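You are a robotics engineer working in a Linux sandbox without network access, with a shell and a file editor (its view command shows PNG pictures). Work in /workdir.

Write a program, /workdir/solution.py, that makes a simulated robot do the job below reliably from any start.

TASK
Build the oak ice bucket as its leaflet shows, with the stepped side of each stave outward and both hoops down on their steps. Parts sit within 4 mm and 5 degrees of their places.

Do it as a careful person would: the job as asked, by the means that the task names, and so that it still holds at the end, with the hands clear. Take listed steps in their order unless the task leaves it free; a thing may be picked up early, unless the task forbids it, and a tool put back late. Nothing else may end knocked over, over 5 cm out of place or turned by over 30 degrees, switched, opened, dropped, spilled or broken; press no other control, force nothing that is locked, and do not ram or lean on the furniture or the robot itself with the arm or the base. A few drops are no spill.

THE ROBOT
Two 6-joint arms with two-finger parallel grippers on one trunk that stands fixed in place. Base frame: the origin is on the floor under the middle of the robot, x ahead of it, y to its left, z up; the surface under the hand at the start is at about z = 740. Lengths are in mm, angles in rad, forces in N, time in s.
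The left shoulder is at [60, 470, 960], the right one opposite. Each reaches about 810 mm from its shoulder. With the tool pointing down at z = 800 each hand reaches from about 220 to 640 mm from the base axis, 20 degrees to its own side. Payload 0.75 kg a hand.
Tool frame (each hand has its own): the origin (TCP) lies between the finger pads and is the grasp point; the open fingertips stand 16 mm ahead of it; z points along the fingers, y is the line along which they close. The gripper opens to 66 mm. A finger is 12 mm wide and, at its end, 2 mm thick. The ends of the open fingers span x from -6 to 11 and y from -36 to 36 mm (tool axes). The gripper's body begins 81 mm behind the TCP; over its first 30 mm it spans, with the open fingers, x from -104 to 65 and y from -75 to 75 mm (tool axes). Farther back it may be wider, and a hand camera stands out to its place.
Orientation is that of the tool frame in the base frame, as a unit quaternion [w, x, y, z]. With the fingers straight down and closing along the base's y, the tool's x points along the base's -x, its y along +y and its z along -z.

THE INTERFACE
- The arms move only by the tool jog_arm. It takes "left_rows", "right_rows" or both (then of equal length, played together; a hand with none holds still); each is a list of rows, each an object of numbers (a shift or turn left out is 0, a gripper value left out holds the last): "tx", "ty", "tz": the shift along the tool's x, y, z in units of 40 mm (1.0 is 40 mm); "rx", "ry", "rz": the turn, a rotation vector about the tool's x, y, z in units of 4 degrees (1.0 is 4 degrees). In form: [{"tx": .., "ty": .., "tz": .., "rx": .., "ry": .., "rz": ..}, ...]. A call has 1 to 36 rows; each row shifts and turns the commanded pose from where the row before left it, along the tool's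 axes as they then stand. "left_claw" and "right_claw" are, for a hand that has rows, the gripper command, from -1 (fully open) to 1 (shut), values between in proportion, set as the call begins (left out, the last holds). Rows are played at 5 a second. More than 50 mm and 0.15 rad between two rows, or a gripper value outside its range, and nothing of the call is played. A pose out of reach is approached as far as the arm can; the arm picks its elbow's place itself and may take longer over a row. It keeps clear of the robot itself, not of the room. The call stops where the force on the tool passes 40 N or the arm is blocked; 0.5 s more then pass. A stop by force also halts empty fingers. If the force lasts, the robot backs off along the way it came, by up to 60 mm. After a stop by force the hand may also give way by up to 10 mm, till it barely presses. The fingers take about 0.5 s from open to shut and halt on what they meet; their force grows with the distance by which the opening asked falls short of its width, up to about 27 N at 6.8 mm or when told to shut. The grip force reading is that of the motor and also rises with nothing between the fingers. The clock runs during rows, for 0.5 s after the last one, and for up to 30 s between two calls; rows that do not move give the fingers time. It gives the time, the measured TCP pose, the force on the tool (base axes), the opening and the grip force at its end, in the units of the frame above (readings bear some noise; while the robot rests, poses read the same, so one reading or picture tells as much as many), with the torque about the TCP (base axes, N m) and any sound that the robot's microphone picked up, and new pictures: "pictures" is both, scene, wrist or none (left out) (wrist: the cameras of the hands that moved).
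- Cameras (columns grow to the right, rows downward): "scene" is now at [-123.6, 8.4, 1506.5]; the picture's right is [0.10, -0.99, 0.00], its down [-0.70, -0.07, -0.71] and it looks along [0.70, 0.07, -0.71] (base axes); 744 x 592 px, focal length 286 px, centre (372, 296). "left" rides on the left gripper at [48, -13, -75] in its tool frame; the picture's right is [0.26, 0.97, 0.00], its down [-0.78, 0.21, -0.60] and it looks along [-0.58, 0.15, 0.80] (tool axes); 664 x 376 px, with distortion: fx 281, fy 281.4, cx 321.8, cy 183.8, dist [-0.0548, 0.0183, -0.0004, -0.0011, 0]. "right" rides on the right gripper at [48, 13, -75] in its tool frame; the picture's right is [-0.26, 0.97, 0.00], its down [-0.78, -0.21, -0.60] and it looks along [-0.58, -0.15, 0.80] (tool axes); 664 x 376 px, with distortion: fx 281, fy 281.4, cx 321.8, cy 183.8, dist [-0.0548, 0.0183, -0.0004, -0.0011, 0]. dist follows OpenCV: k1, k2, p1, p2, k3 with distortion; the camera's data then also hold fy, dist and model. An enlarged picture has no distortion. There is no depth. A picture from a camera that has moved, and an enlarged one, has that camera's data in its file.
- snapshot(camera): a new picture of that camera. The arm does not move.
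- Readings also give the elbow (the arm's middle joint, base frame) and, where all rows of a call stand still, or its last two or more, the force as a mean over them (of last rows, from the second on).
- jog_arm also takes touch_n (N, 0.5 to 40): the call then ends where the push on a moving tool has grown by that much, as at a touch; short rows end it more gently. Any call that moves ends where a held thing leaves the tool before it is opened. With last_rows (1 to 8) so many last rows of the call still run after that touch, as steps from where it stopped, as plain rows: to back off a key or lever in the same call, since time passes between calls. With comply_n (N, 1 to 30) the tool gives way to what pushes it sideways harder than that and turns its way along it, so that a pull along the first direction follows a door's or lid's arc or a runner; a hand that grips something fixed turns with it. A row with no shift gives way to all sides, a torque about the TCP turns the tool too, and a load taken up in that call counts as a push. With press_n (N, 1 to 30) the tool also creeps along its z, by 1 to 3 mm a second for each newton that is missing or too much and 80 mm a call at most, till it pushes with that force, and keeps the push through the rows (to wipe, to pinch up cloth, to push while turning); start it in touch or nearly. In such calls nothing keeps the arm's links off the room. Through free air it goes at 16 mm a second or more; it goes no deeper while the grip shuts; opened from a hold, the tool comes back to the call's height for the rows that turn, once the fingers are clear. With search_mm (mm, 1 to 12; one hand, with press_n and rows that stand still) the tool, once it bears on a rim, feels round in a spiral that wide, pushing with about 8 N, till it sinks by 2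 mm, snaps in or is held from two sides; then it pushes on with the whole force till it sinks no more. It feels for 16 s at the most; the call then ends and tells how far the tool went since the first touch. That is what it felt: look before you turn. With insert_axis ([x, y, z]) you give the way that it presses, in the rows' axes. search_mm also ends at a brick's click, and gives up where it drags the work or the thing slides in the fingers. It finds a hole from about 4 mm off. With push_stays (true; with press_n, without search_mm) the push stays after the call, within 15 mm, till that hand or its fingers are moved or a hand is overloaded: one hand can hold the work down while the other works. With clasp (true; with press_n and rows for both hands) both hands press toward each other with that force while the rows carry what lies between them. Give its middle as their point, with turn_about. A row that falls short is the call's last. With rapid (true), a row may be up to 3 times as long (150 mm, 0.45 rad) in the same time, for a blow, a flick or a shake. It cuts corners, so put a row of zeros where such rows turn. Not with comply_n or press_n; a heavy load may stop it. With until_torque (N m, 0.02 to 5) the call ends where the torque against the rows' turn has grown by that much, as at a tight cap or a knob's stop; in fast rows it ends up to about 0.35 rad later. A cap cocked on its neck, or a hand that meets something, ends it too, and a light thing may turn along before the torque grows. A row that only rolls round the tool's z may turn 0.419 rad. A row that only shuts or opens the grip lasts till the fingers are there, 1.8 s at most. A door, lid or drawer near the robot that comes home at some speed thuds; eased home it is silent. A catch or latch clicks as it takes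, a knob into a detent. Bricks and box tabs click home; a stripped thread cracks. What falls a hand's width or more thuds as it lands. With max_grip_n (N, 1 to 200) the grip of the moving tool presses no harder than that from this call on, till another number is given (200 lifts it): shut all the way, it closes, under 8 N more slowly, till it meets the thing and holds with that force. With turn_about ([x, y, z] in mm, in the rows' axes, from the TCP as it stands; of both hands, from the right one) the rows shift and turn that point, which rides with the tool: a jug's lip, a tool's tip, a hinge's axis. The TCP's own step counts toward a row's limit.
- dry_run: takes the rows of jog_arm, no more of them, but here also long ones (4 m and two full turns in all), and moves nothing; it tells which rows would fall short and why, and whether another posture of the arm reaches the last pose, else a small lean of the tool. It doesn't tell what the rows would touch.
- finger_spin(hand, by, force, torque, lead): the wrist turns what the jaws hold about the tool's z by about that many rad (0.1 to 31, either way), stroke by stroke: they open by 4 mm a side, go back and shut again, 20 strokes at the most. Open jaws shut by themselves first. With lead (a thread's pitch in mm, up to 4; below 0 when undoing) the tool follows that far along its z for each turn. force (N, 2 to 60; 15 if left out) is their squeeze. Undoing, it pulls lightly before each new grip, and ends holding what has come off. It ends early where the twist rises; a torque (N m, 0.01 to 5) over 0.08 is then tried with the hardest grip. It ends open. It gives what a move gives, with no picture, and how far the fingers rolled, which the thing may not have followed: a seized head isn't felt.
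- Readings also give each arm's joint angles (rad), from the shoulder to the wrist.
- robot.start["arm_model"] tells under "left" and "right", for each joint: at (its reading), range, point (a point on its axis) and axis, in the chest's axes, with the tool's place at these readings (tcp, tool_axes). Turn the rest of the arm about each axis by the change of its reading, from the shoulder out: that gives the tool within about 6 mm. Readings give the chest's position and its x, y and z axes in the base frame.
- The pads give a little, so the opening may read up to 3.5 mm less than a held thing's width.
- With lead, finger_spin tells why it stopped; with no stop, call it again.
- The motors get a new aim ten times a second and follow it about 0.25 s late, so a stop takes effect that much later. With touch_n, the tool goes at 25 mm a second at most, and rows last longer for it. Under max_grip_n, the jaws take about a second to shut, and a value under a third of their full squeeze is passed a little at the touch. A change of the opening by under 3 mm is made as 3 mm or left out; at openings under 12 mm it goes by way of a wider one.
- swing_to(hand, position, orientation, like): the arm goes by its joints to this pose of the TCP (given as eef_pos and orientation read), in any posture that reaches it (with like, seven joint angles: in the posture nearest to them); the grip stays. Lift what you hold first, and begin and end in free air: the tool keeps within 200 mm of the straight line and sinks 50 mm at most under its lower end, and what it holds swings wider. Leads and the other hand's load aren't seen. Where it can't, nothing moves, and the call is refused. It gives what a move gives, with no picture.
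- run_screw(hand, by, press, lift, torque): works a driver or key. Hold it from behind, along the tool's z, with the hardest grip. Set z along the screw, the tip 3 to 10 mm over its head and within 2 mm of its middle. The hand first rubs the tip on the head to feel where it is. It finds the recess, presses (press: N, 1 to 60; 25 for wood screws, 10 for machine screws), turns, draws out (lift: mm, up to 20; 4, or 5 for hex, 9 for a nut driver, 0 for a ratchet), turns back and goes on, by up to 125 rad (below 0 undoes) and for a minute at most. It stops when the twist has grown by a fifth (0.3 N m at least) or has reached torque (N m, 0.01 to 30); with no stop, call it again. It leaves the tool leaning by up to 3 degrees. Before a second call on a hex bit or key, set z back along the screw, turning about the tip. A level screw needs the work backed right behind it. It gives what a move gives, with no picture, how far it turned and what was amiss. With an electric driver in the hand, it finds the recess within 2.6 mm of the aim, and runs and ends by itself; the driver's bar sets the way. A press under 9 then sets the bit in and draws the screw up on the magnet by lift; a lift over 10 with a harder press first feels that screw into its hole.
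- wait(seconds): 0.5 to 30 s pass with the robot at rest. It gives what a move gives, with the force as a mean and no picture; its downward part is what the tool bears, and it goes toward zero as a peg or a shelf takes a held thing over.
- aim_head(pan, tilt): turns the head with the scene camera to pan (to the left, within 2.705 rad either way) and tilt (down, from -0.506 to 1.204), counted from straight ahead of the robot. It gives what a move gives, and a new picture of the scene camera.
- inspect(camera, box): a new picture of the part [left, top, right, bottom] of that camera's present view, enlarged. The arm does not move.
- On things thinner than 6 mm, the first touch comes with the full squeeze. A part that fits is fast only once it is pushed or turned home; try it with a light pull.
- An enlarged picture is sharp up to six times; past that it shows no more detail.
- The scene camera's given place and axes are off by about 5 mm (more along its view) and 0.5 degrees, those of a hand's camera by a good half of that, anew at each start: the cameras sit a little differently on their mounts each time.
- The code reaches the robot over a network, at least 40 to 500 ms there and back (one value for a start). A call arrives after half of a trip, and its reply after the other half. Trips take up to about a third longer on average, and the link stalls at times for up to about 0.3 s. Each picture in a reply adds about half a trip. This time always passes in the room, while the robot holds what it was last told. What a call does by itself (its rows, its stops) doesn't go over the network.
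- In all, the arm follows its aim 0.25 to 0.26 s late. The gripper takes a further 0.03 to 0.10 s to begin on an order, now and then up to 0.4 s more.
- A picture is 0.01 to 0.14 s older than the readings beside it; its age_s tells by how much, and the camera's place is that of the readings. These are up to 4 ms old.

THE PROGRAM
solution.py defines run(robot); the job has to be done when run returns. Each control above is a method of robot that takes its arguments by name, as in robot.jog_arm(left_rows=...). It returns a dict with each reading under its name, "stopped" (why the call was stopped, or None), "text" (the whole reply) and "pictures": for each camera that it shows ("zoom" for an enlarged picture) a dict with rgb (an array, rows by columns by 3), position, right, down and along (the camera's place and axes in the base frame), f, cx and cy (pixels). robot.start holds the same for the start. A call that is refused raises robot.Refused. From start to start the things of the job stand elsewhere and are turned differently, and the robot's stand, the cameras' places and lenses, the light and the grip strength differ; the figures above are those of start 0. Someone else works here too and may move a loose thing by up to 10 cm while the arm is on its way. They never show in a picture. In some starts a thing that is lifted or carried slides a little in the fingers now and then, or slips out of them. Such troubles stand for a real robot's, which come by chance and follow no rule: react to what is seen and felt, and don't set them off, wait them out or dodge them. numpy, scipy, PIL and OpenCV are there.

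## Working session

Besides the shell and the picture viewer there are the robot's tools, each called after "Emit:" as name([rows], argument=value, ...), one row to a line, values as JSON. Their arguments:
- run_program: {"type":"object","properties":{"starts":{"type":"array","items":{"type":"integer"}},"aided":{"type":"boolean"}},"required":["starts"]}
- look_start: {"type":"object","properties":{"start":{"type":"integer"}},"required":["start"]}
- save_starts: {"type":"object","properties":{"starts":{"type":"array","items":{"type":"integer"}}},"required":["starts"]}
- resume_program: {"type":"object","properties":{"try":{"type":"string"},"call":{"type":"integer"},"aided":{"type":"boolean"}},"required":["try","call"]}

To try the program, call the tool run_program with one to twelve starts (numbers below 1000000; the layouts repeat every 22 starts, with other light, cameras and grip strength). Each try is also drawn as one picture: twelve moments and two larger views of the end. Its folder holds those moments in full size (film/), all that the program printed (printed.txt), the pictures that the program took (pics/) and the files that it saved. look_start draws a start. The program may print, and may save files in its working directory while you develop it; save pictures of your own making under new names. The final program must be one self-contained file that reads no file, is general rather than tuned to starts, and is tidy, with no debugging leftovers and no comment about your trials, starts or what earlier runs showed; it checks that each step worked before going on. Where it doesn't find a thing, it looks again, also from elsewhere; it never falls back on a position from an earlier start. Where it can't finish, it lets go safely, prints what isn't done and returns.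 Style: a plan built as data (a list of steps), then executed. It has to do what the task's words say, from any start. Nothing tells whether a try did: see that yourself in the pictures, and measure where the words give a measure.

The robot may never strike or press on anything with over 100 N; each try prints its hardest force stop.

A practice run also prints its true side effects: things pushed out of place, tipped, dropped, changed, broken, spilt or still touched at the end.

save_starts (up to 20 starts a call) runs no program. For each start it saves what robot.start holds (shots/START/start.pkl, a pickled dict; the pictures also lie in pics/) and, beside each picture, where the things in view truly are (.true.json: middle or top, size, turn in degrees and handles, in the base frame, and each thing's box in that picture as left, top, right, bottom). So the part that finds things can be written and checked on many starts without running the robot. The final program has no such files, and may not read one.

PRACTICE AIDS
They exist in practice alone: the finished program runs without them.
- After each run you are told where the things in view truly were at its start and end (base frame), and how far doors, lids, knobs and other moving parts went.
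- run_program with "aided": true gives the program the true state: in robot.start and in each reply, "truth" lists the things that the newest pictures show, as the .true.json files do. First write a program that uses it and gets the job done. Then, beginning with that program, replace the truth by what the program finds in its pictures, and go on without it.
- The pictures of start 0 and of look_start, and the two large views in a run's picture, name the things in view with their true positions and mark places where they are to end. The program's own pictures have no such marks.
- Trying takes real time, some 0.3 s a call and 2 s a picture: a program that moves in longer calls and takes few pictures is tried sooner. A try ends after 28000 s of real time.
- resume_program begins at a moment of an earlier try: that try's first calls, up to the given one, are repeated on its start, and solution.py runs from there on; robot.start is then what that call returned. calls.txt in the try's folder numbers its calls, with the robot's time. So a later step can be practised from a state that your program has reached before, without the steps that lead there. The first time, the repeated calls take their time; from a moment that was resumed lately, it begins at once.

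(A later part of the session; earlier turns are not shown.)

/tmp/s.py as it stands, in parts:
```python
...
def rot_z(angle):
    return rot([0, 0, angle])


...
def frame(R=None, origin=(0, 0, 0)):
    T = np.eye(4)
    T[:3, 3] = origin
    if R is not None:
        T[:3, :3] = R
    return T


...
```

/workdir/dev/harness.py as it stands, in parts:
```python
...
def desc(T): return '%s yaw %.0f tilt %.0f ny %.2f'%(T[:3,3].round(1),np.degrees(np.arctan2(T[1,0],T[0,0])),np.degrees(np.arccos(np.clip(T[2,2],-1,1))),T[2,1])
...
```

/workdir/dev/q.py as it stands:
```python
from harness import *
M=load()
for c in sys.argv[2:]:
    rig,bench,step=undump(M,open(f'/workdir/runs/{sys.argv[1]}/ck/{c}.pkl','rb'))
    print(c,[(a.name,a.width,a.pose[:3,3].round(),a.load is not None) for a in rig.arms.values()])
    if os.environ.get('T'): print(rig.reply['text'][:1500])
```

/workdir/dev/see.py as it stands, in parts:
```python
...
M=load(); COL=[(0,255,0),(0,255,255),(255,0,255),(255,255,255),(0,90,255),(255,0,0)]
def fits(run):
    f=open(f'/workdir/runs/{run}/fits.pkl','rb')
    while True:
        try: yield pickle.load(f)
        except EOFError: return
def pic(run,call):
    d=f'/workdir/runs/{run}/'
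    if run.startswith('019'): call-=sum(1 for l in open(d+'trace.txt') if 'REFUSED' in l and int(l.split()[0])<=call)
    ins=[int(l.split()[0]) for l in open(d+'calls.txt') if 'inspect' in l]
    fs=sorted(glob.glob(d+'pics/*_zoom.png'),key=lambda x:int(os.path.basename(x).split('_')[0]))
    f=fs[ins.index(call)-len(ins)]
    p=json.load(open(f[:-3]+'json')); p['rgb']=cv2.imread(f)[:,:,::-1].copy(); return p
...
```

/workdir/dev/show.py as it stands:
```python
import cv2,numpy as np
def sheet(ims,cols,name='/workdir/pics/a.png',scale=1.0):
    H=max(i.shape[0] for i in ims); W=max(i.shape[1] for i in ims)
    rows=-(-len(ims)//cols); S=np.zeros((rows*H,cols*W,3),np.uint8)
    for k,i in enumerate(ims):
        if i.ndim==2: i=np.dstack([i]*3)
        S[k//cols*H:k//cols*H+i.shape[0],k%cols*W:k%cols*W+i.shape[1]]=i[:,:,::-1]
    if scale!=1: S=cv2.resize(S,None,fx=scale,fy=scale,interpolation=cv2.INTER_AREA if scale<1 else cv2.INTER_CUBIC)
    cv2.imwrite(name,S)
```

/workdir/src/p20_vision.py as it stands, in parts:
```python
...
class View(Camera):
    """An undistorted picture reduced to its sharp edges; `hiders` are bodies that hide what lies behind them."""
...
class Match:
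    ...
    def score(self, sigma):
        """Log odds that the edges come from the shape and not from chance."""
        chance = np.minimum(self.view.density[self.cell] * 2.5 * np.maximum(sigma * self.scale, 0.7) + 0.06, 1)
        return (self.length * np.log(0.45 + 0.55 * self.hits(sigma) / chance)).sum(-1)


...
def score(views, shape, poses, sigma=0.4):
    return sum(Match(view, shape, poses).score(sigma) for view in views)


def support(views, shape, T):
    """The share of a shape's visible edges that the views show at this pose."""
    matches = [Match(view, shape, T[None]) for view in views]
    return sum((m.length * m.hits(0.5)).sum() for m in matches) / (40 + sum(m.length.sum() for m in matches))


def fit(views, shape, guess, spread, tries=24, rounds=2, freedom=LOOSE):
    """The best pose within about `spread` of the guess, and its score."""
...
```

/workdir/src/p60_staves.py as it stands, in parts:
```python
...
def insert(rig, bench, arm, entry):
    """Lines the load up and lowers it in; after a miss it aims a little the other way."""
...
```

```bash
cd /workdir; sed -n 434,482p runs/021_start11/trace.txt | cut -c1-170; ls runs/021_start11/pics | sed -n '1,3p;$p'; cat dev/see.py | head -40
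```

```text
 806  1411 ===== black hoop cpu 199
 806  1411 ckpt step
 806  1411 > mount black hoop
 807  1411 ckpt take_round
 807  1411 > take_round black hoop
 807  1411 < round_grip Grip(0.2 right w3/29 z[  0  -2 -10]) cpu0.1
 810  1419     take_round 0.72 [ 499.9 -122.7  747.2] yaw -2 tilt 1 ny 0.01
 813  1425     reach right [ 1.2 -1.3  0.6  0.4  0.1  0.5]
 813  1425     reach right [ 1.2 -1.3  0.6  0.4  0.1  0.5]
 814  1427     shut right 2.4
 817  1429   inhand  0.75/145[ 1.4 -5.7  0.1 -0.3 -0.8 -0.7] 0.65/199[ 1.4 -5.5  0.2 -0.7 -1.2 -0.7]
 817  1429   held right w2.4 G [-70.  -12.7  21.6] z [ 0.5 -1.9 -9.8] y [-9.6 -2.8  0.1]
 817  1429 ckpt put_round
 817  1429 > put_round right black hoop
 824  1442     load_at 3 0.54 [  0.7   2.1 142.9] n [-2.3  0.4]  b0.65[ 0.7 -0.5  0.2  0.1] b0.66[-0.3  0.1  0.4 -0. ] b0.54[ 0.1  0.3 -0.   0.3]
 829  1446     load_at 3 0.60 [ -2.1   2.5 124.2] n [-0.7 -0.3]  b0.68[ 0.6 -0.3  0.1  0.5] b0.63[ 0.3  0.2 -0.2 -0. ] b0.57[ 0.1  0.4 -0.1  0.2]
 834  1450     load_at 3 0.64 [ -0.9   1.3 119.9] n [ 0.1 -0.5]  b0.69[ 0.7 -0.2  0.2  0.1] b0.64[-0.1  0.1  0.2 -0. ] b0.56[-0.1  0.1 -0.2 -0.2]
 839  1455     load_at 3 0.63 [  0.6  -0.1 118. ] n [0.  0.1]  b0.69[ 0.8 -0.4  0.1  0. ] b0.64[ 0.4  0.3 -0.4  0. ] b0.57[-0.1  0.  -0.3 -0.2]
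 839  1455 < line_up 1.81 cpu4.8
 841  1462 < lower_in 8.00 cpu0.0
 844  1462     load_at 3 0.63 [  0.5  -0.9 101.1] n [ 0.9 -0.2]  b0.67[ 1.  -0.2  0.1 -0.1] b0.62[ 0.3  0.2 -0.2 -0. ] b0.55[-0.1  0.2 -0.  -0.2]
 846  1468 ckpt part_on_bucket
 851  1476     part_on 3 0.52 [-0.4 -1.  17. ] n [-0.1  0.8]  b0.51[-0.2  0.1 -0.   0.3] b0.59[ 0.1  0.2 -0.2  0.1] b0.50[ 0.   0.1 -0.1 -0. ]
 851  1476 < part_on_bucket [411.6  75.6 782.7] yaw -0 tilt 1 ny -0.01 cpu1.5
 851  1476 ===== brass hoop cpu 209
 851  1476 ckpt step
 851  1476 > mount brass hoop
 856  1487 ckpt take_round
 856  1487 > take_round brass hoop
 856  1487 < round_grip Grip(0.3 right w3/29 z[ -2   0 -10]) cpu0.1
 859  1492     take_round 0.56 [ 344.5 -280.7  746.6] yaw -1 tilt 1 ny -0.00
 862  1498     reach right [-0.2  0.5 -0.4 -0.  -0.  -0.2]
 862  1498     reach right [-0.2  0.5 -0.4 -0.  -0.  -0.2]
 863  1500     shut right 2.7
 866  1502   inhand  0.55/78[-2.4 -0.1  1.3  0.9 -1.1  3. ] 0.65/338[-2.3 -0.8  0.3  0.5 -1.2  3. ]
 866  1502   held right w2.7 G [-8.6 67.6 20.5] z [-2.1 -0.5 -9.8] y [-2.2  9.7 -0.1]
 866  1502 ckpt put_round
 866  1502 > put_round right brass hoop
 873  1517     load_at 3 0.63 [ -0.8   2.9 148.6] n [-1.8 -0.8]  b0.61[ 0.8 -0.5  0.2 -0.4] b0.62[-0.2  0.1  0.1  0. ] b0.55[ 0.1  0.2 -0.4 -0.1]
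 878  1522     load_at 3 0.63 [ -1.8   1.9 122.6] n [-0.5 -0.2]  b0.65[ 0.3 -0.5  0.2  0.6] b0.60[ 0.6  0.3 -0.8  0. ] b0.57[ 0.2  0.2 -0.5 -0.1]
 883  1526     load_at 3 0.62 [ -0.1   0.7 118.9] n [0.  0.1]  b0.64[ 0.7 -0.4  0.2  0. ] b0.62[ 0.7  0.2 -1.   0.1] b0.57[ 0.   0.1 -0.4 -0.1]
 888  1531     load_at 3 0.64 [ -0.1  -0.2 115.7] n [0.2 0.2]  b0.66[ 0.6 -0.4  0.4 -0.3] b0.61[ 1.   0.4 -1.3  0.1] b0.58[ 0.2  0.2 -0.5 -0.1]
 888  1531 < line_up -0.51 cpu5.0
 890  1538 < lower_in 7.01 cpu0.0
 893  1538     load_at 3 0.58 [  0.8  -0.7 103.8] n [-0.1  0.7]  b0.70[ 0.5 -0.6  0.4 -0.2] b0.60[ 0.6  0.3 -0.8  0. ] b0.56[ 0.1  0.2 -0.5 -0.1]
 895  1544 ckpt part_on_bucket
 900  1552     part_on 3 0.48 [ 0.4 -0.6 77.8] n [-0.7  0.5]  b0.55[-0.6 -0.3  0.1  0.4] b0.59[-0.5  0.1  0.6  0. ] b0.53[ 0.1  0.3 -0.4 -0.2]
 900  1552 < part_on_bucket [412.3  76.  843.6] yaw -0 tilt 1 ny -0.01 cpu1.5
 900  1552 ===== steel liner cpu 220
000_left.json
000_left.png
000_right.json
998_zoom.png
"""see.py RUN call[:who] ...  draws the logged fits on the picture of that call"""
from harness import *
import json,glob
from show import sheet
M=load(); COL=[(0,255,0),(0,255,255),(255,0,255),(255,255,255),(0,90,255),(255,0,0)]
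def fits(run):
    f=open(f'/workdir/runs/{run}/fits.pkl','rb')
    while True:
        try: yield pickle.load(f)
        except EOFError: return
def pic(run,call):
    d=f'/workdir/runs/{run}/'
    if run.startswith('019'): call-=sum(1 for l in open(d+'trace.txt') if 'REFUSED' in l and int(l.split()[0])<=call)
    ins=[int(l.split()[0]) for l in open(d+'calls.txt') if 'inspect' in l]
    fs=sorted(glob.glob(d+'pics/*_zoom.png'),key=lambda x:int(os.path.basename(x).split('_')[0]))
    f=fs[ins.index(call)-len(ins)]
    p=json.load(open(f[:-3]+'json')); p['rgb']=cv2.imread(f)[:,:,::-1].copy(); return p
def view(run,call,pose,hidden):
    class V(M.View):
        def depths(s,h):
            m=M.View.depths(s,h)
            if not hasattr(s,'hidden'): m[np.unpackbits(hidden)[:s.height*s.width].reshape(s.height,s.width)[::2,::2]>0]=1
            return m
    return V(pic(run,call),pose)
def shape(n):
    if isinstance(n,str): return consts(M)[n]
    b=M.Bench(); b.filled=n[0]; b.mounted=[p for p in M.ROUNDS if p.name in n[1]]; return b.bucket()
def draw(v,items,scale=1,im=None,col=0):
    if im is None:
        im=cv2.resize(v.rgb,None,fx=scale,fy=scale,interpolation=cv2.INTER_CUBIC)
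        h=cv2.resize(np.uint8(v.hidden),im.shape[1::-1],interpolation=cv2.INTER_NEAREST)>0; im[h]=im[h]*[1,.8,1]+[0,50,0]
    for n,(sh,T) in enumerate(items):
        m=M.Match(v.behind(sh.placed(T)) if isinstance(sh,M.Assembly) else v,sh,T[None])
        for x,y,nx,ny,w in zip(m.x[0],m.y[0],m.nx[0],m.ny[0],m.length[0]):
            if w>0: cv2.line(im,tuple(np.int32((np.array([x-ny,y+nx])+.5)*scale*8-4)),tuple(np.int32((np.array([x+ny,y-nx])+.5)*scale*8-4)),COL[(n+col)%6],1,cv2.LINE_AA,3)
    return im
if __name__=='__main__':
    run=os.path.basename(glob.glob('/workdir/runs/'+sys.argv[1])[0]); F=list(fits(run)); ims=[]; sc=float(os.environ.get('S',1))
    for c in map(int,sys.argv[2:]):
        im=None; n=0; last={}
```

```bash
cd /workdir/dev; S=0.7 C=3 python see.py 021_start11 806 822 823 842 843 844 849 850 851 ; grep -n "^8[2-5][0-9]" ../runs/021_start11/calls.txt | cut -c1-120 | head -5
```

```text
820:820 1440.5 s jog_arm
821:821 1441.5 s swing_to
822:822 1441.7 s inspect
823:823 1442.4 s inspect
824:824 1443.3 s inspect
```

View /workdir/pics/a.png

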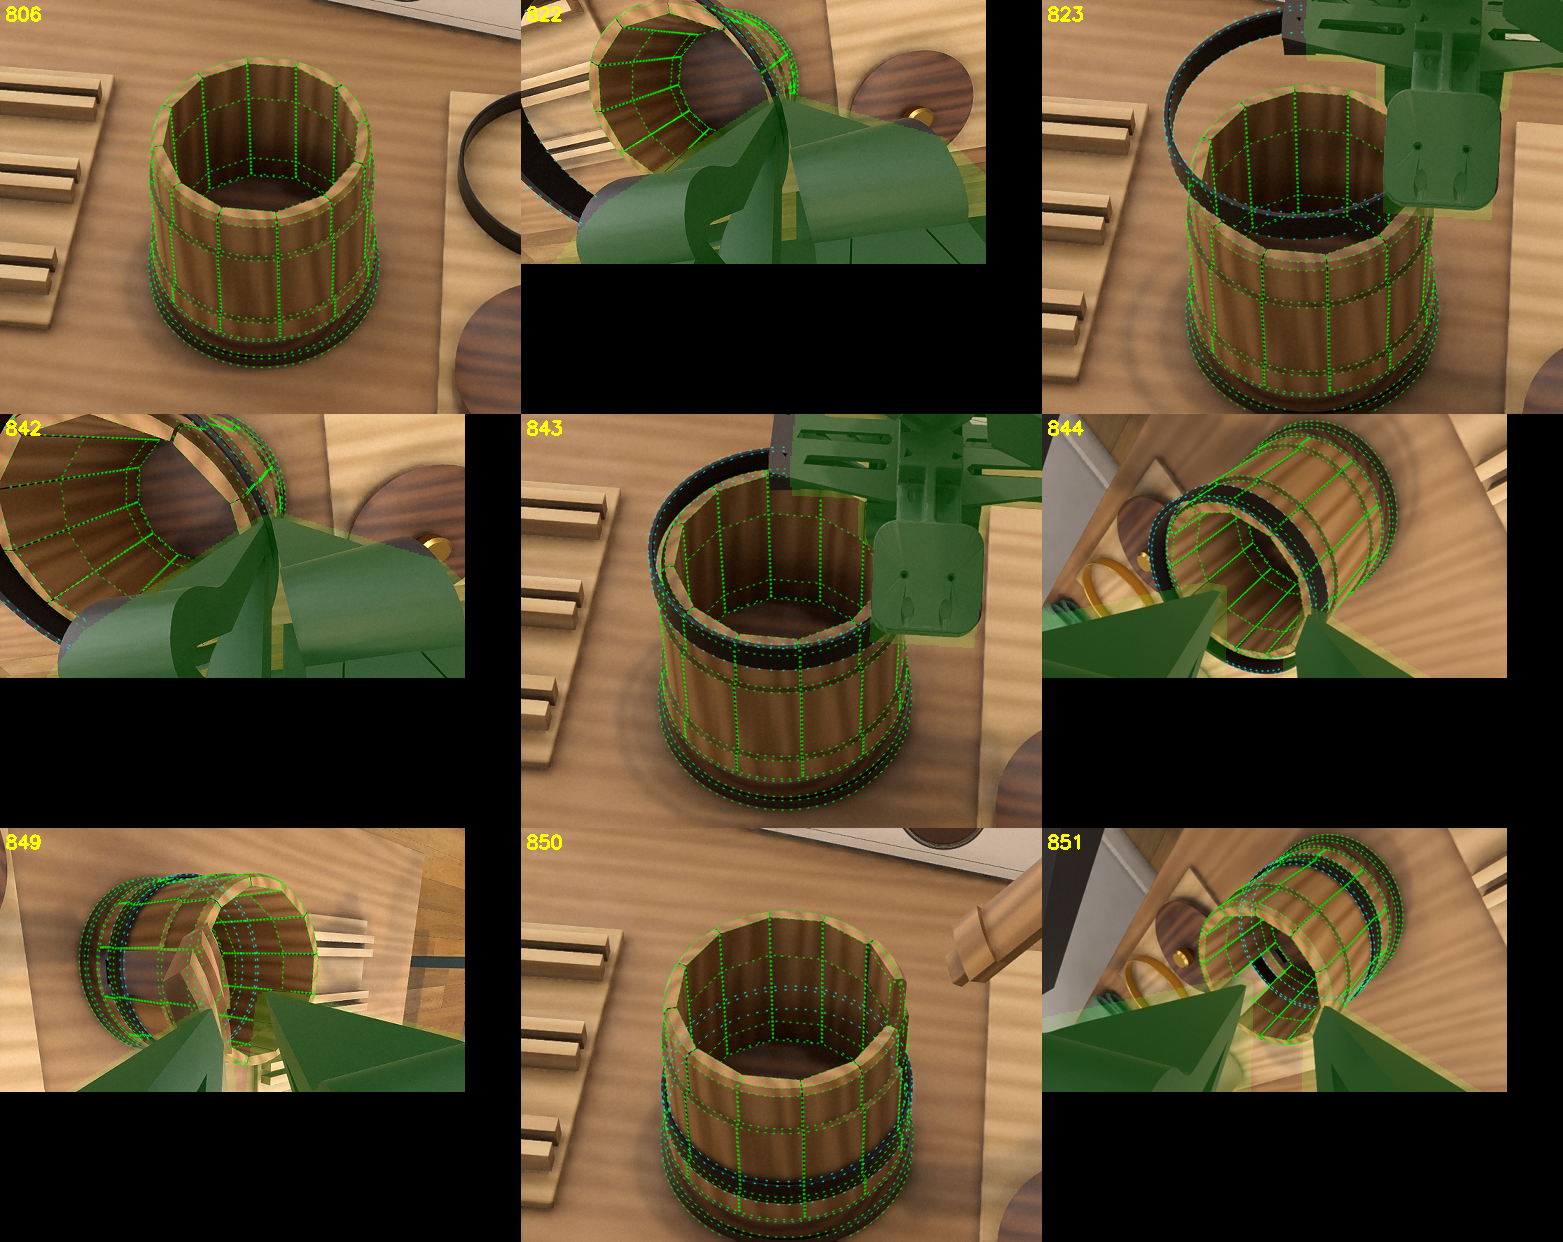

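```bash
cd /workdir/dev; cat > /tmp/v.py <<'EOF'
import sys; sys.path.insert(0,'/workdir/dev')
import see,cv2,numpy as np
ims=[see.pic('021_start11',c)['rgb'] for c in (842,849)]
im=np.concatenate([cv2.resize(i,None,fx=1.3,fy=1.3) for i in ims],1)
cv2.imwrite('/workdir/pics/a.png',im[:,:,::-1])
EOF
python /tmp/v.py; sed -n 839,850p ../runs/021_start11/calls.txt; python q.py 021_start11 817 846 2>&1 | cut -c1-200
```

```text
839 1456.7 s inspect
840 1460.3 s jog_arm
841 1461.7 s jog_arm
842 1461.9 s inspect
843 1462.6 s inspect
844 1463.5 s inspect
845 1466.0 s jog_arm
846 1468.5 s jog_arm
847 1475.2 s jog_arm
848 1476.2 s swing_to
849 1476.5 s inspect
850 1477.2 s inspect
817 [('left', 21.6, array([ 309.,  330., 1044.]), False), ('right', 2.4, array([ 431., -137.,  834.]), True)]
846 [('left', 21.6, array([ 411.,  240., 1032.]), False), ('right', 12.9, array([410.,   4., 958.]), False)]
```

View /workdir/pics/a.png

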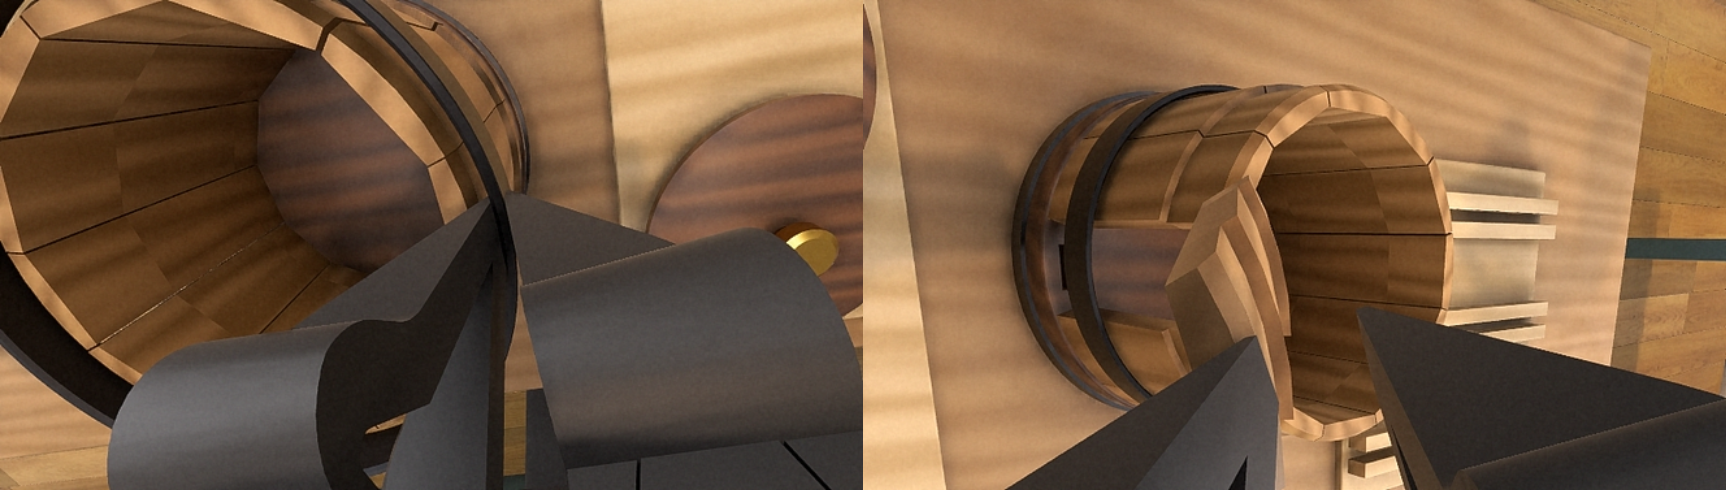

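```bash
cd /workdir; awk '$1>=484 && $1<=665' runs/021_start19/trace.txt | grep -v "ckpt\|bottom \|find_bucket\|recover\|choose_stave\|survey" | cut -c1-150 | head -70
```

```text
 485   738 ===== stave 8 cpu 120
 490   742 > take_stave [445.9 288.5 754.1] yaw -3 tilt 90 ny -0.99 Grip(0.0 left w35/51 z[  1   0 -10])
 493   751     close 0.69 281 [ 2.9  0.4 -0.3  0.4  2.4 -0.1]
 496   755 STOP jog_arm stopped in row 2 (left hand): the force on the tool passed its limit at 55 N (the readings are from after the stop); the comma
 498   759 PRINT stave 8: the fingers did not get hold of a stave 
 508   773 > take_stave [446.5 288.3 754.1] yaw -2 tilt 90 ny -1.00 Grip(0.1 left w35/51 z[  1  -3 -10])
 511   781     close 0.76 346 [ 2.3 -0.4  0.1  0.4  2.1 -0.4]
 514   786     reach left [-0.9 11.7 -8.4 -2.4 -0.4 -0.2]
 515   787     reach left [-0.7 10.9 -6.1 -2.  -0.4 -0. ]
 517   790 PRINT stave 8: the fingers did not get hold of a stave 
 527   803 > take_stave [451.6 288.3 754.3] yaw -4 tilt 90 ny -1.00 Grip(0.3 left w35/51 z[  1   0 -10])
 530   813     close 0.72 381 [-1.4  0.8 -0.6  0.3 -1.3 -0.2]
 532   816 STOP jog_arm stopped in row 4 (left hand): the force on the tool passed its limit at 42 N (the readings are from after the stop); the comma
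 534   820 PRINT stave 8: the fingers did not get hold of a stave 
 544   833 > take_stave [450.1 289.  754.5] yaw -4 tilt 90 ny -1.00 Grip(0.5 left w35/51 z[  0  -3 -10])
 547   842     close 0.74 266 [-1.8  0.4 -0.5 -0.1 -3.2 -0.2]
 550   847     reach left [-1.4 -7.1 -5.7  1.3  0.   0.2]
 551   848     reach left [-1.2 -7.3 -3.4  1.3  0.2 -0.1]
 553   852 PRINT stave 8: the fingers did not get hold of a stave 
 563   864 > take_stave [448.2 289.2 754.7] yaw -4 tilt 90 ny -1.00 Grip(0.6 left w35/51 z[ 0 -5 -9])
 566   873     close 0.71 226 [-1.2 -0.7 -0.6  0.   0.8  0.1]
 569   878     reach left [  1.    7.8 -12.8  -1.3  -0.3   0.1]
 570   878 STOP jog_arm stopped in row 2 (left hand): the force on the tool passed its limit at 45 N (the readings are from after the stop); the comma
 572   882 PRINT stave 8: the fingers did not get hold of a stave 
 582   895 > take_stave [454.8 291.2 748.4] yaw -2 tilt 89 ny -1.00 Grip(0.2 left w35/51 z[  0   0 -10])
 585   904     close 0.75 365 [-6.5 -2.2  5.2 -1.   1.2 -0.6]
 588   908     close 0.77 268 [ 0.1 -0.4  0.8 -0.1 -0.9  0. ]
 591   913 STOP jog_arm stopped in row 4 (left hand): the force on the tool passed its limit at 42 N (the readings are from after the stop); the comma
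 593   916 PRINT stave 8: the fingers did not get hold of a stave 
 603   927 > take_stave [451.5 288.1 754.2] yaw -3 tilt 90 ny -1.00 Grip(1.3 left w35/51 z[ 0 -5 -9])
 606   936     close 0.74 340 [-2.  -0.7  0.1 -0.1  0.4 -0. ]
 609   941     reach left [-0.1  5.7 -6.4 -0.9 -0.3  0. ]
 610   942     reach left [ 0.3  6.  -4.7 -1.1 -0.4  0.4]
 612   946 PRINT stave 8: the fingers did not get hold of a stave 
 622   958 > take_stave [446.9 288.1 754.3] yaw -3 tilt 90 ny -1.00 Grip(1.4 left w35/51 z[  1   0 -10])
 625   967     close 0.72 329 [ 2.7  0.2  0.  -0.2  1.7 -0. ]
 628   972     reach left [ 0.2 -4.5 -1.4  0.6  0.2 -0.6]
 629   973     reach left [ 0.2 -4.4  1.2  0.6  0.2 -0.5]
 630   979     shut left 44.0
 632   983 PRINT stave 8: the fingers did not get hold of a stave 
 642   998 > take_stave [449.  287.7 754.3] yaw -3 tilt 90 ny -1.00 Grip(1.1 left w36/52 z[  1  -3 -10])
 645  1008     close 0.74 422 [-1.1  0.5 -1.5  0.8 -1.6 -0.1]
 648  1013     reach left [ 1.7 -3.9 -2.8  1.   0.3  0.7]
 649  1014     reach left [ 2.  -3.7 -1.3  0.8  0.3  0. ]
 650  1016     shut left 35.5
 654  1020   inhand  0.79/286[-1.4 -0.7  0.9 -0.6  0.8  2.5] 0.62/187[-0.3 -1.1  1.8 -0.5  0.9  2.6]
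 654  1020   held left w35.5 G [ -0.   -2.8 -37.2] z [ 0.1  9.7 -2.4] y [-10.    0.2   0.4]
 654  1020 > hand_over left ([-4.  -0.5 51.2] yaw 180 tilt 137 ny 0.00)
 660  1037     taker 0.84 [-4.2  0.7 -1.5  0.1  0.4 -0.9]
 663  1042     reach right [ 1.1 -1.  -0.9  0.2 -0.   0.5]
 663  1042     reach right [ 1.1 -1.  -0.9  0.2 -0.   0.5]
 664  1043     shut right 7.8
```

```bash
cd /workdir/dev; S=0.8 C=3 python see.py 021_start19 486 493 511 530 588 645; awk '$1>=778 && $1<=860' ../runs/021_start19/trace.txt | grep "take_stave\|close\|reach" | cut -c1-150;  awk '$1>=1010 && $1<=1170' ../runs/021_start19/trace.txt | grep "take_stave\|close\|reach" | cut -c1-150
```

```text
 784  1205 > take_stave [445.8 452.6 755.8] yaw -0 tilt 93 ny -0.99 Grip(0.0 left w35/51 z[  1   0 -10])
 787  1213     close 0.72 335 [ 0.6  0.  -0.3  0.7  2.3 -0.2]
 802  1233 > take_stave [446.  452.  755.7] yaw -0 tilt 93 ny -0.99 Grip(0.0 left w35/51 z[  1   0 -10])
 805  1242     close 0.65 271 [ 0.7  1.4 -0.6  0.5  4.6  0. ]
 819  1262 > take_stave [446.  452.3 756.1] yaw -0 tilt 93 ny -0.99 Grip(0.3 left w35/51 z[ 1  5 -9])
 822  1272     close 0.68 309 [ 1.9  1.7 -0.9  0.3  2.9 -0.2]
 837  1293 > take_stave [446.1 452.4 756.4] yaw -0 tilt 93 ny -0.99 Grip(0.3 left w35/51 z[  1   0 -10])
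 840  1301     close 0.76 283 [ 1.2  0.4 -0.8  0.5  3.4 -0.1]
 855  1322 > take_stave [442.2 446.1 767.2] yaw -2 tilt 95 ny -1.00 Grip(0.1 left w35/51 z[  1   2 -10])
 858  1330     close 0.46 67 [ 2.1 -8.7  8.3 -4.4 -1.   0.8]
1018  1562 > take_stave [447.6 452.8 755.2] yaw -0 tilt 93 ny -0.99 Grip(0.5 left w35/51 z[ 1 -5 -9])
1021  1572     close 0.71 306 [-0.3  0.1  0.4 -0.1  1.7  0.1]
1035  1590 > take_stave [401.3 333.8 758.7] yaw -4 tilt 91 ny -0.52 Grip(0.8 left w12/40 z[ 3  0 -9])
1038  1597     close 0.69 214 [  11.7   -1.8  -17.8 -144.4    5.8 -105.9]
1048  1611 > take_stave [447.1 453.  755.3] yaw -1 tilt 93 ny -1.00 Grip(0.6 left w35/51 z[ 1 -6 -8])
1051  1619     close 0.67 257 [ 0.2  0.5 -0.4 -0.5  0.1  0.2]
1065  1640 > take_stave [447.3 452.6 755.5] yaw -0 tilt 93 ny -0.99 Grip(0.8 left w35/51 z[  1   2 -10])
1068  1648     close 0.71 372 [ 0.6  1.  -0.1  0.   3.1 -0. ]
1083  1670 > take_stave [446.7 452.9 755.5] yaw -0 tilt 93 ny -0.99 Grip(1.3 left w35/51 z[ 1 -5 -9])
1086  1677     close 0.75 373 [ 0.5  0.2  0.2  0.1  1.9 -0.1]
1101  1696 > take_stave [447.2 452.7 755.6] yaw -0 tilt 93 ny -0.99 Grip(1.2 left w36/52 z[  1   0 -10])
1104  1704     close 0.69 227 [0.7 0.3 0.5 1.2 3.1 0.1]
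1119  1725 > take_stave [446.9 449.1 761.8] yaw -1 tilt 93 ny -1.00 Grip(0.5 left w35/51 z[  1   0 -10])
1122  1733     close 0.61 216 [ 1.1  3.5 -6.8  1.1 -0.3  0.5]
1125  1741     close 0.71 412 [ 0.4  0.8 -0.1 -0.5  0.  -0. ]
1139  1761 > take_stave [447.2 452.7 755.6] yaw -0 tilt 93 ny -0.99 Grip(2.1 left w35/44 z[ 1 -6 -8])
1142  1770     close 0.70 210 [ 0.5  0.7 -0.1 -0.7  1.9 -0.1]
1157  1791 > take_stave [447.7 452.6 755.1] yaw -0 tilt 93 ny -0.99 Grip(1.9 left w33/49 z[  1  -2 -10])
1160  1799     close 0.73 404 [ 0.   0.2  0.6  0.1  3.4 -0.3]
1163  1804     reach left [ 1.1  0.4 -1.2 -0.1 -0.2 -0.3]
1163  1804     reach left [ 1.1  0.4  0.6 -0.1 -0.2 -0.3]
```

View /workdir/pics/a.png

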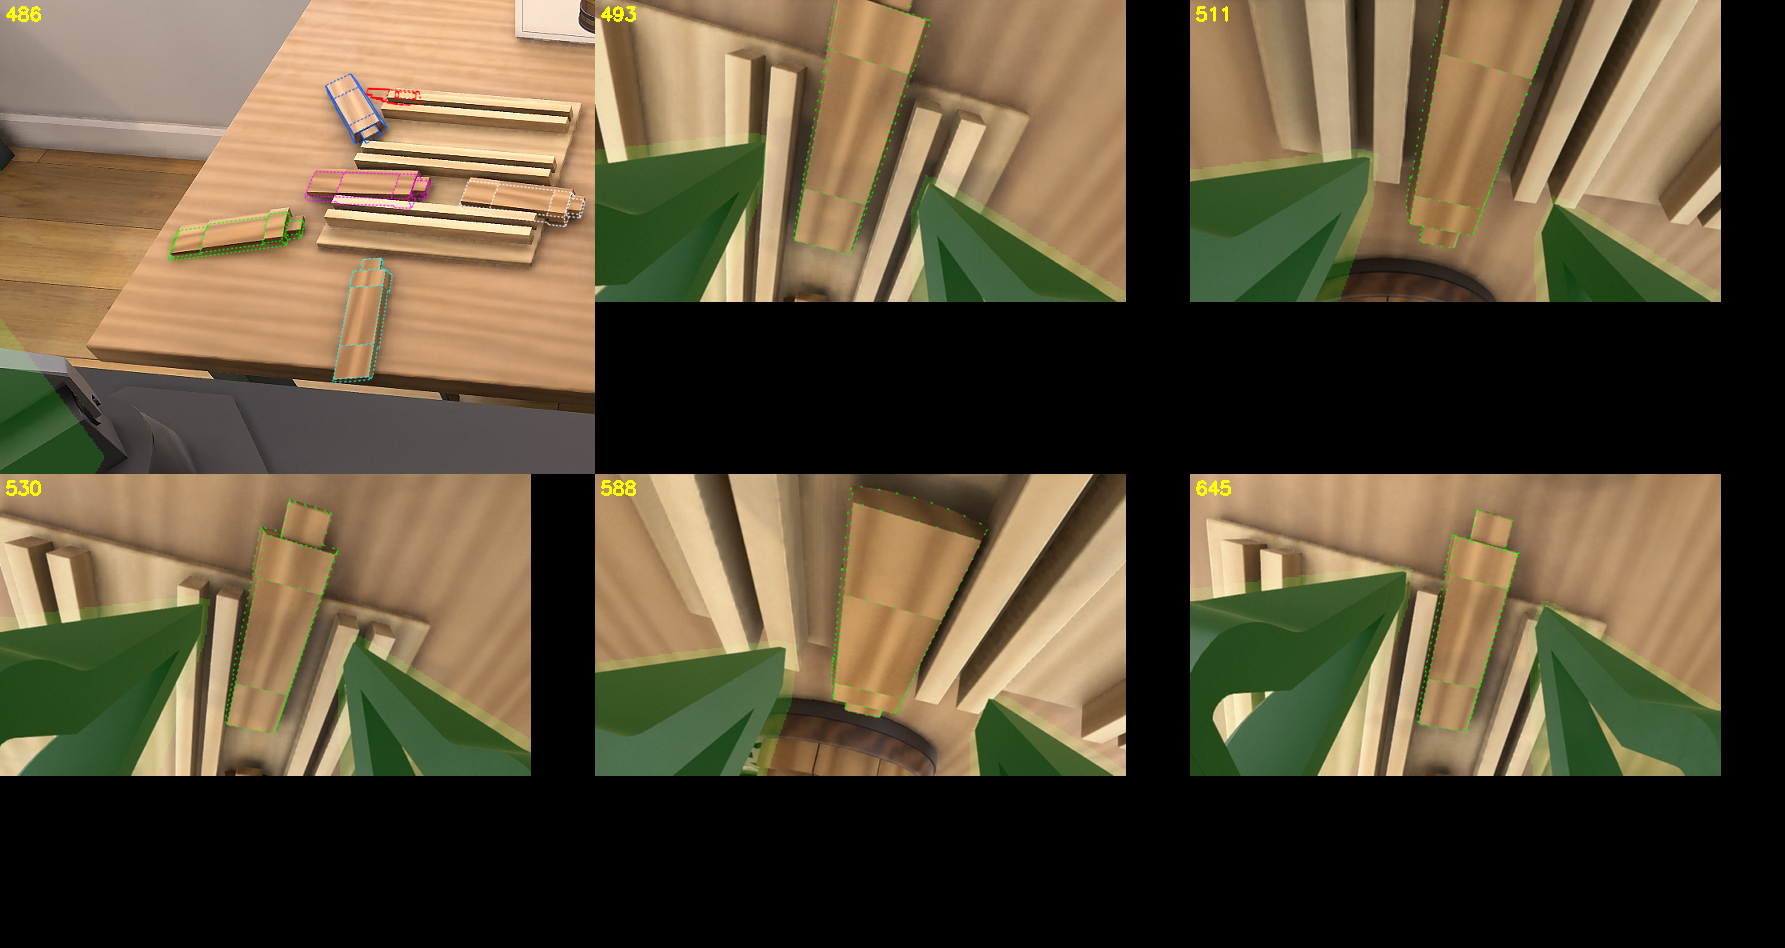

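```bash
cd /workdir; grep "survey rack" runs/021_start19/trace.txt | cut -c1-60 | awk '{print $1,$5,$6,$7,$8,$9,$10}' | uniq -f1 | head -30; cat src/p35_staves.py | sed -n 1,75p; for s in 4 10 11 12 13 14 15 16; do grep "survey rack" runs/021_start$s/trace.txt | cut -c24-52 | sed -n '1p;$p' | tr '\n' ' '; echo; done
```

```text
68 [486.2 373.8 740. ] yaw -1
76 [486.7 370.1 740. ] yaw -1
159 [486.3 373.5 740. ] yaw -1
228 [486.9 372.9 740. ] yaw -1
280 [710.6 126.5 740. ] yaw 8
from p30_parts import *
# ------------------------------------------------------- finding the staves

STAVE_BODY = Body(STAVE.hulls)
STAVE_POINTS = surface(STAVE.hulls, 3.0)
RACK_POINTS = surface(RACK.hulls)


def find_rack(views, last=None):
    """The rack's pose: near where it last was, or anywhere to the left."""
    grid = itertools.product(np.arange(380, 640, 4), np.arange(120, 420, 20), np.arange(-0.14, 0.15, 0.035))
    rough = [search(views[:1], RACK, np.array([frame(rot_z(yaw), (x, y, TABLE_Z)) for x, y, yaw in grid]), LEVEL)]
    if last is not None:
        rough.append(fit(views, RACK, last, [10, 10, 0, 0, 0, 0.1], tries=60, freedom=LEVEL)[0])
    poses = [T @ shift(x, y) for T in rough for x in (-75, 0, 75) for y in range(-40, 41, 4)]
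    return search(views, RACK, np.array(poses), LEVEL)


def stave_templates():
    """Looks of a stave for each slant to the camera, each hung on one of its two long outlines."""
    templates = {}
    middle = np.abs(STAVE_SKETCH.points[:, 2]) < 20
    for slant in np.radians([0, 14, 25, 33, 40, 46, 52, 57, 62, 67, -14, -25, -33, -40, -46, -52, -57, -62, -67]):
        for roll in np.arange(16) * np.pi / 8:
            R = rot_y(np.pi / 2 - slant) @ rot_z(roll)
            points, tangents = STAVE_SKETCH.points @ R.T, STAVE_SKETCH.tangents @ R.T
            lengths = STAVE_SKETCH.visible(1e4 * R[2:])[0] * STAVE_SKETCH.lengths * norm(tangents[:, :2])
            seen = lengths > 2
            bins = np.rint(heading(tangents[seen].T) * BINS / np.pi).astype(np.int32)
            for sense in (-1, 1):
                x, y, _ = STAVE_SKETCH.points[np.argmax(np.where(middle, sense * points[:, 1], -99))]
                hang = frame(R) @ shift(-x, -y)
                samples = np.float32(hang @ np.c_[STAVE_SKETCH.points[seen], np.ones(seen.sum())].T)
                templates.setdefault(slant, []).append((hang, samples, bins, np.float32(lengths[seen])))
    return templates


TEMPLATES = stave_templates()


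def edge_odds(view, sigma):
    """For each direction and every second pixel, the log odds that an outline runs there."""
    y, x = np.mgrid[0:view.height:2, 0:view.width:2]
    odds = np.zeros((BINS,) + x.shape, np.float32)
    for k, edge in enumerate(view.nearest[:, ::2, ::2]):
        miss = (view.place[edge, 0] - np.float32(x)) ** 2 + (view.place[edge, 1] - np.float32(y)) ** 2
        hit = view.weight[edge] * np.exp(miss * np.float32(-0.5 / sigma ** 2))
        chance = 0.8 * cv2.GaussianBlur(hit, (0, 0), 2.5 * sigma) + 0.15
        odds[k] = np.log(0.45 + 0.55 * hit / chance) * ~view.hidden[::2, ::2]
    odds[:, [0, -1]] = odds[:, :, [0, -1]] = -0.2
    return odds


def straight_edges(view, wanted, scale):
    """Points on long straight edges, a few millimetres apart, and the edges' directions."""
    place, tangent = view.place[wanted], view.normal[wanted, ::-1] * [-1, 1]
    k = np.rint(view.angle[wanted] * BINS / np.pi).astype(int) % BINS
    support, direction = np.zeros(len(k)), np.zeros(tangent.shape)
    for along in np.linspace(-10, 10, 8) * scale:
        probe = place + tangent * along
        x, y = np.clip(probe + 0.5, 0, [view.width - 1, view.height - 1]).astype(int).T
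        edge = view.nearest[k, y, x]
        weight = view.weight[edge] * (norm(view.place[edge] - probe) < 1 + 0.08 * abs(along))
        support += weight / 8
        direction += (weight * along)[:, None] * (view.place[edge] - place)
    order = np.argsort(-support)[:(support > 0.6).sum()]
    cells = np.c_[place[order] // (4 * scale), k[order] // 4]
    order = order[np.sort(np.unique(cells, axis=0, return_index=True)[1])[:2000]]
    return place[order], unit(direction[order])


def stave_guesses(view, wanted, count=800):
    """Rough poses of staves that have an outline among the wanted edges."""
    scale = view.scale(view.on_plane(view.place[wanted].mean(0), TABLE_Z + 25))
    place, direction = straight_edges(view, wanted, scale)
[461.5 171.8 740. ] yaw -0  6 [462.1 172.2 740. ] yaw 0 t 9 
[553.6 276.2 740. ] yaw 3 t 1 [553.9 276.  740.1] yaw 3 t 9 
[461.7 319.8 740. ] yaw 1 t 1 [459.5 317.7 740. ] yaw -0  1 
[464.4 266.6 740. ] yaw -1  9 [468.4 265.3 740.1] yaw 1 t 9 
[466.3 282.8 740. ] yaw -1  1 [466.6 280.4 740.1] yaw -1  6 
[516.5 220.7 740. ] yaw -0  9 [516.8 221.3 740. ] yaw -0  8 
[466.3 321.2 740. ] yaw -0  1 [466.8 320.4 740.1] yaw -0  5 
[510.4 172.6 740. ] yaw 0 t 1 [510.1 173.3 740. ] yaw 0 t 1 
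```

```bash
cd /workdir/dev; sed -n '/^def search/,/^$/p;/^def shortlist/,/^$/p;/^def fit/,/^$/p;/^def support/,/^$/p;/^def score/,/^$/p' ../src/p20_vision.py; S=0.8 C=3 python see.py 021_start19 276 277 280; sed -n 40,60p see.py
```

```text
def score(views, shape, poses, sigma=0.4):
    return sum(Match(view, shape, poses).score(sigma) for view in views)

def support(views, shape, T):
    """The share of a shape's visible edges that the views show at this pose."""
    matches = [Match(view, shape, T[None]) for view in views]
    return sum((m.length * m.hits(0.5)).sum() for m in matches) / (40 + sum(m.length.sum() for m in matches))

def fit(views, shape, guess, spread, tries=24, rounds=2, freedom=LOOSE):
    """The best pose within about `spread` of the guess, and its score."""
    rng = np.random.default_rng(0)
    for n in range(rounds):
        jumps = rng.normal(size=(tries, 6)) * spread * np.linspace(0, 1, tries)[:, None] / (1 + n)
        poses = refine(views, shape, nudge(np.repeat(guess[None], tries, 0), jumps), freedom=freedom)
        scores = score(views, shape, poses)
        guess = poses[scores.argmax()]
    return guess, scores.max()

def shortlist(views, shape, poses, freedom=LOOSE, count=40):
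    """The likeliest of many poses, drawn onto the edges."""
    rough = np.concatenate([score(views, shape, part, 2.0) for part in np.array_split(poses, len(poses) // 300 + 1)])
    return refine(views, shape, poses[np.argsort(-rough)[:count]], (3,) + FINE, freedom)

def search(views, shape, poses, freedom=LOOSE, count=40):
    """The best pose near any of many."""
    poses = shortlist(views, shape, poses, freedom, count)
    return poses[score(views, shape, poses).argmax()]
        im=None; n=0; last={}
        for f in F:
            for call,pose,h in f['views']:
                if call==c: last[f['who']]=(f,pose,h)
        for f,pose,h in last.values():
            Ts=f['T'] if isinstance(f['T'],list) else [f['T']]
            im=draw(view(run,c,pose,h),[(shape(f['shape']),T) for T in Ts],sc,im,n); n+=1
        if im is None: im=cv2.resize(pic(run,c)['rgb'],None,fx=sc,fy=sc)
        cv2.putText(im,str(c),(5,20),0,.6,(255,255,0),2); ims.append(im)
    sheet(ims,int(os.environ.get('C',2)))
```

View /workdir/pics/a.png

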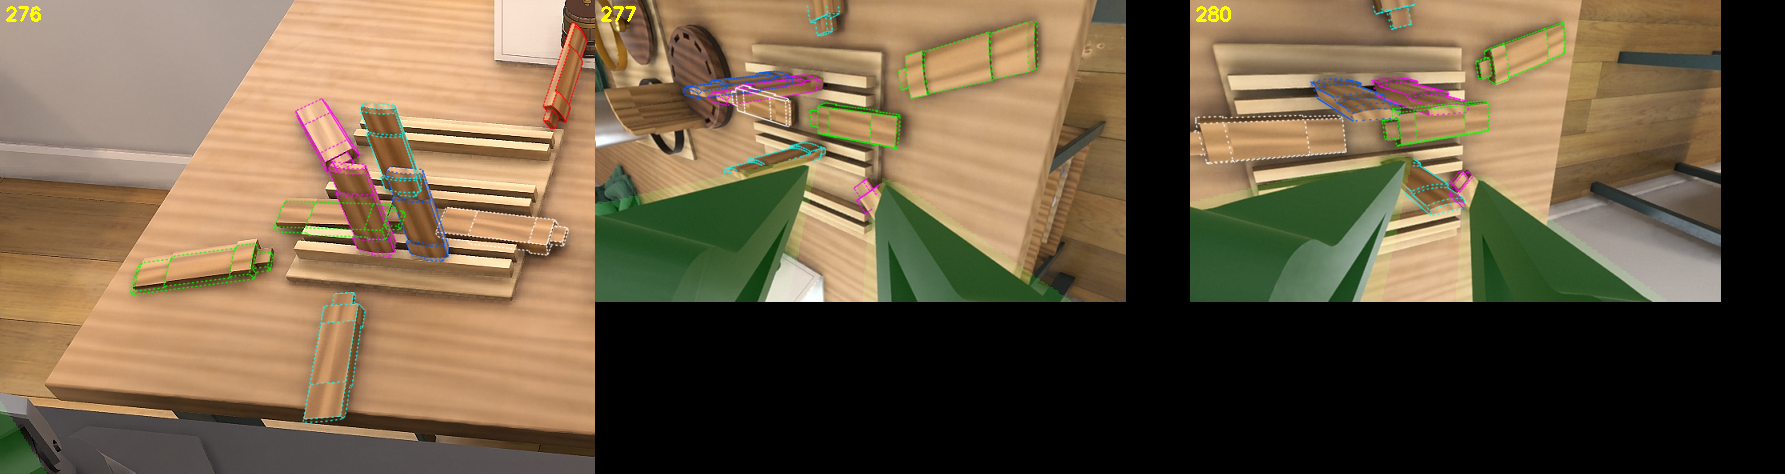

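```bash
cd /workdir/dev; cat > t_rack.py <<'EOF'
from see import *
import itertools
for run in sys.argv[1:]:
    F=[f for f in fits(run) if f['who']=='survey']
    racks=[l for l in open(f'/workdir/runs/{run}/trace.txt') if 'survey rack' in l]
    last=None
    for f,l in list(zip(F,racks))[:int(os.environ.get('N',7))]:
        x,y=map(float,l.split('[')[1].split()[:2]); yaw=float(l.split('yaw')[1].split()[0])
        V=[M.View(pic(run,c),pose) for c,pose,h in f['views']]
        T=M.frame(M.rot_z(np.radians(yaw)),(x,y,740))
        if last is None: last=T
        P,_=M.fit(V,M.RACK,last,[3,3,0,0,0,.02],freedom=M.LEVEL)
        print(run,l.split()[0],'kept',desc(T)[:28],'%.0f'%M.score(V,M.RACK,T[None])[0],'| near first',desc(P)[:28],[int(M.score([v],M.RACK,P[None])[0]) for v in V],[int(M.score([v],M.RACK,P[None],2.0)[0]) for v in V],['%.2f'%M.support([v],M.RACK,P) for v in V])
EOF
python t_rack.py 021_start19; N=3 python t_rack.py 021_start4 021_start14; sed -n '/^class Match/,/^def refine/p' ../src/p20_vision.py
```

```text
021_start19 68 kept [486.2 373.8 740. ] yaw -1 t 1016 | near first [486.2 373.6 740. ] yaw -1 t [-1578, 1071, 2139] [-373, 439, 737] ['0.12', '0.54', '0.71']
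021_start19 76 kept [486.7 370.1 740. ] yaw -1 t -11 | near first [486.7 370.1 740. ] yaw -1 t [-1376, 773, 974] [-164, -16, 251] ['0.16', '0.52', '0.57']
021_start19 159 kept [486.3 373.5 740. ] yaw -1 t -1118 | near first [486.2 373.4 740. ] yaw -1 t [-1473, 250, 264] [-332, -153, 95] ['0.13', '0.40', '0.39']
021_start19 228 kept [486.9 372.9 740. ] yaw -1 t 351 | near first [486.9 373.1 740. ] yaw -1 t [-1565, 1048, 1462] [-251, 388, 461] ['0.12', '0.60', '0.67']
021_start19 280 kept [710.6 126.5 740. ] yaw 8 ti -1644 | near first [485.4 372.2 740. ] yaw -0 t [-1503, -6, 210] [-508, -4, -55] ['0.12', '0.35', '0.36']
021_start19 328 kept [710.6 126.5 740. ] yaw 8 ti -2921 | near first [484.3 374.5 740. ] yaw -1 t [-1602, 861, 926] [-778, 256, 202] ['0.13', '0.57', '0.52']
021_start19 368 kept [710.6 126.5 740. ] yaw 8 ti -2498 | near first [485.1 373.5 740. ] yaw -1 t [-1516, 888, 970] [-672, 229, 113] ['0.13', '0.59', '0.52']
021_start4 67 kept [461.5 171.8 740. ] yaw 0 ti 2293 | near first [461.5 171.8 740. ] yaw -0 t [-568, 751, 2120] [55, 479, 963] ['0.22', '0.43', '0.62']
021_start4 74 kept [460.5 176.6 740. ] yaw 0 ti -267 | near first [460.5 171.5 740. ] yaw 0 ti [-1117, 316, 473] [-98, 266, 95] ['0.18', '0.38', '0.40']
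021_start4 120 kept [460.3 175.6 740. ] yaw 0 ti -1100 | near first [460.3 175.9 740. ] yaw -0 t [-1420, 544, -200] [-359, 243, 90] ['0.16', '0.44', '0.29']
021_start14 68 kept [516.5 220.7 740. ] yaw 0 ti 4516 | near first [516.5 220.6 740. ] yaw -0 t [1403, 1497, 1965] [243, 508, 742] ['0.62', '0.64', '0.64']
021_start14 75 kept [516.5 223.9 740. ] yaw 0 ti 3575 | near first [516.5 224.1 740. ] yaw -0 t [1404, 1325, 1068] [228, 565, 68] ['0.62', '0.63', '0.58']
021_start14 83 kept [516.5 223.7 740. ] yaw 0 ti 3672 | near first [516.5 223.7 740. ] yaw -0 t [1434, 1340, 1139] [209, 621, 352] ['0.63', '0.62', '0.54']
class Match:
    """A shape at n poses, projected into a view; each sample paired with the nearest like edge."""

    def __init__(self, view, shape, poses):
        self.view = view
        M = np.float32(inv(view.pose) @ poses)
        back = M[:, :3, :3].transpose(0, 2, 1)
        self.lever = shape.points @ back
        X, D = self.lever + M[:, None, :3, 3], shape.tangents @ back
        depth = np.maximum(X[..., 2], 10)
        self.u, self.v, self.scale = X[..., 0] / depth, X[..., 1] / depth, np.float32(view.f) / depth
        du, dv = D[..., 0] - self.u * D[..., 2], D[..., 1] - self.v * D[..., 2]
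        length = np.hypot(du, dv) + 1e-6
        self.nx, self.ny = -dv / length, du / length
        self.x = self.u * np.float32(view.f) + np.float32(view.centre[0])
        self.y = self.v * np.float32(view.f) + np.float32(view.centre[1])
        i = np.clip(self.y + 0.5, 0, view.height - 1).astype(int)
        j = np.clip(self.x + 0.5, 0, view.width - 1).astype(int)
        k = np.rint(np.arctan2(self.ny, self.nx) * (BINS / np.pi)).astype(int) % BINS
        self.cell = k, i // 4, j // 4
        self.visible = shape.visible(-(back @ M[:, :3, 3:])[..., 0])
        inside = ((i > 5) & (i < view.height - 6) & (j > 5) & (j < view.width - 6)
                  & (depth < view.depth[i // 2, j // 2] + 3))
        self.length = self.visible * inside * shape.lengths * np.minimum(length, 1)
        edge = view.nearest[k, i, j]
        dx, dy = view.place[edge, 0] - self.x, view.place[edge, 1] - self.y
        self.error = dx * self.nx + dy * self.ny
        self.miss = self.error ** 2 + 0.5 * np.maximum(np.abs(dy * self.nx - dx * self.ny) - 1.5, 0) ** 2
        self.strength = view.weight[edge] * (depth < view.edge_depth[edge] + 3)

    def normal_equations(self, sigma):
        """Robust least squares for a nudge of each pose, with edges trusted to sigma mm."""
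        variance = np.maximum((sigma * self.scale) ** 2, 0.6)
        weight = 0.1 * self.length * self.strength / variance / (1 + self.miss / variance) ** 2
        slope = np.stack([self.nx, self.ny, -self.nx * self.u - self.ny * self.v], -1) * self.scale[..., None]
        R = np.float32(self.view.pose[:3, :3].T)
        J = np.concatenate([slope @ R, np.cross(self.lever, slope) @ R], -1)
        weighted = (J * weight[..., None]).transpose(0, 2, 1)
        return weighted @ J, (weighted @ self.error[..., None])[..., 0]

    def hits(self, sigma):
        return self.strength * np.exp(-0.5 * self.miss / np.maximum(sigma * self.scale, 0.7) ** 2)

    def score(self, sigma):
        """Log odds that the edges come from the shape and not from chance."""
        chance = np.minimum(self.view.density[self.cell] * 2.5 * np.maximum(sigma * self.scale, 0.7) + 0.06, 1)
        return (self.length * np.log(0.45 + 0.55 * self.hits(sigma) / chance)).sum(-1)


LOOSE = (8, 8, 8, 0.2, 0.2, 0.2)
LEVEL = (8, 8, 0.01, 1e-5, 1e-5, 0.1)
FINE = (2, 1.2, 0.8, 0.5, 0.4, 0.3)


def refine(views, shape, poses, sigmas=FINE, freedom=LOOSE):
```

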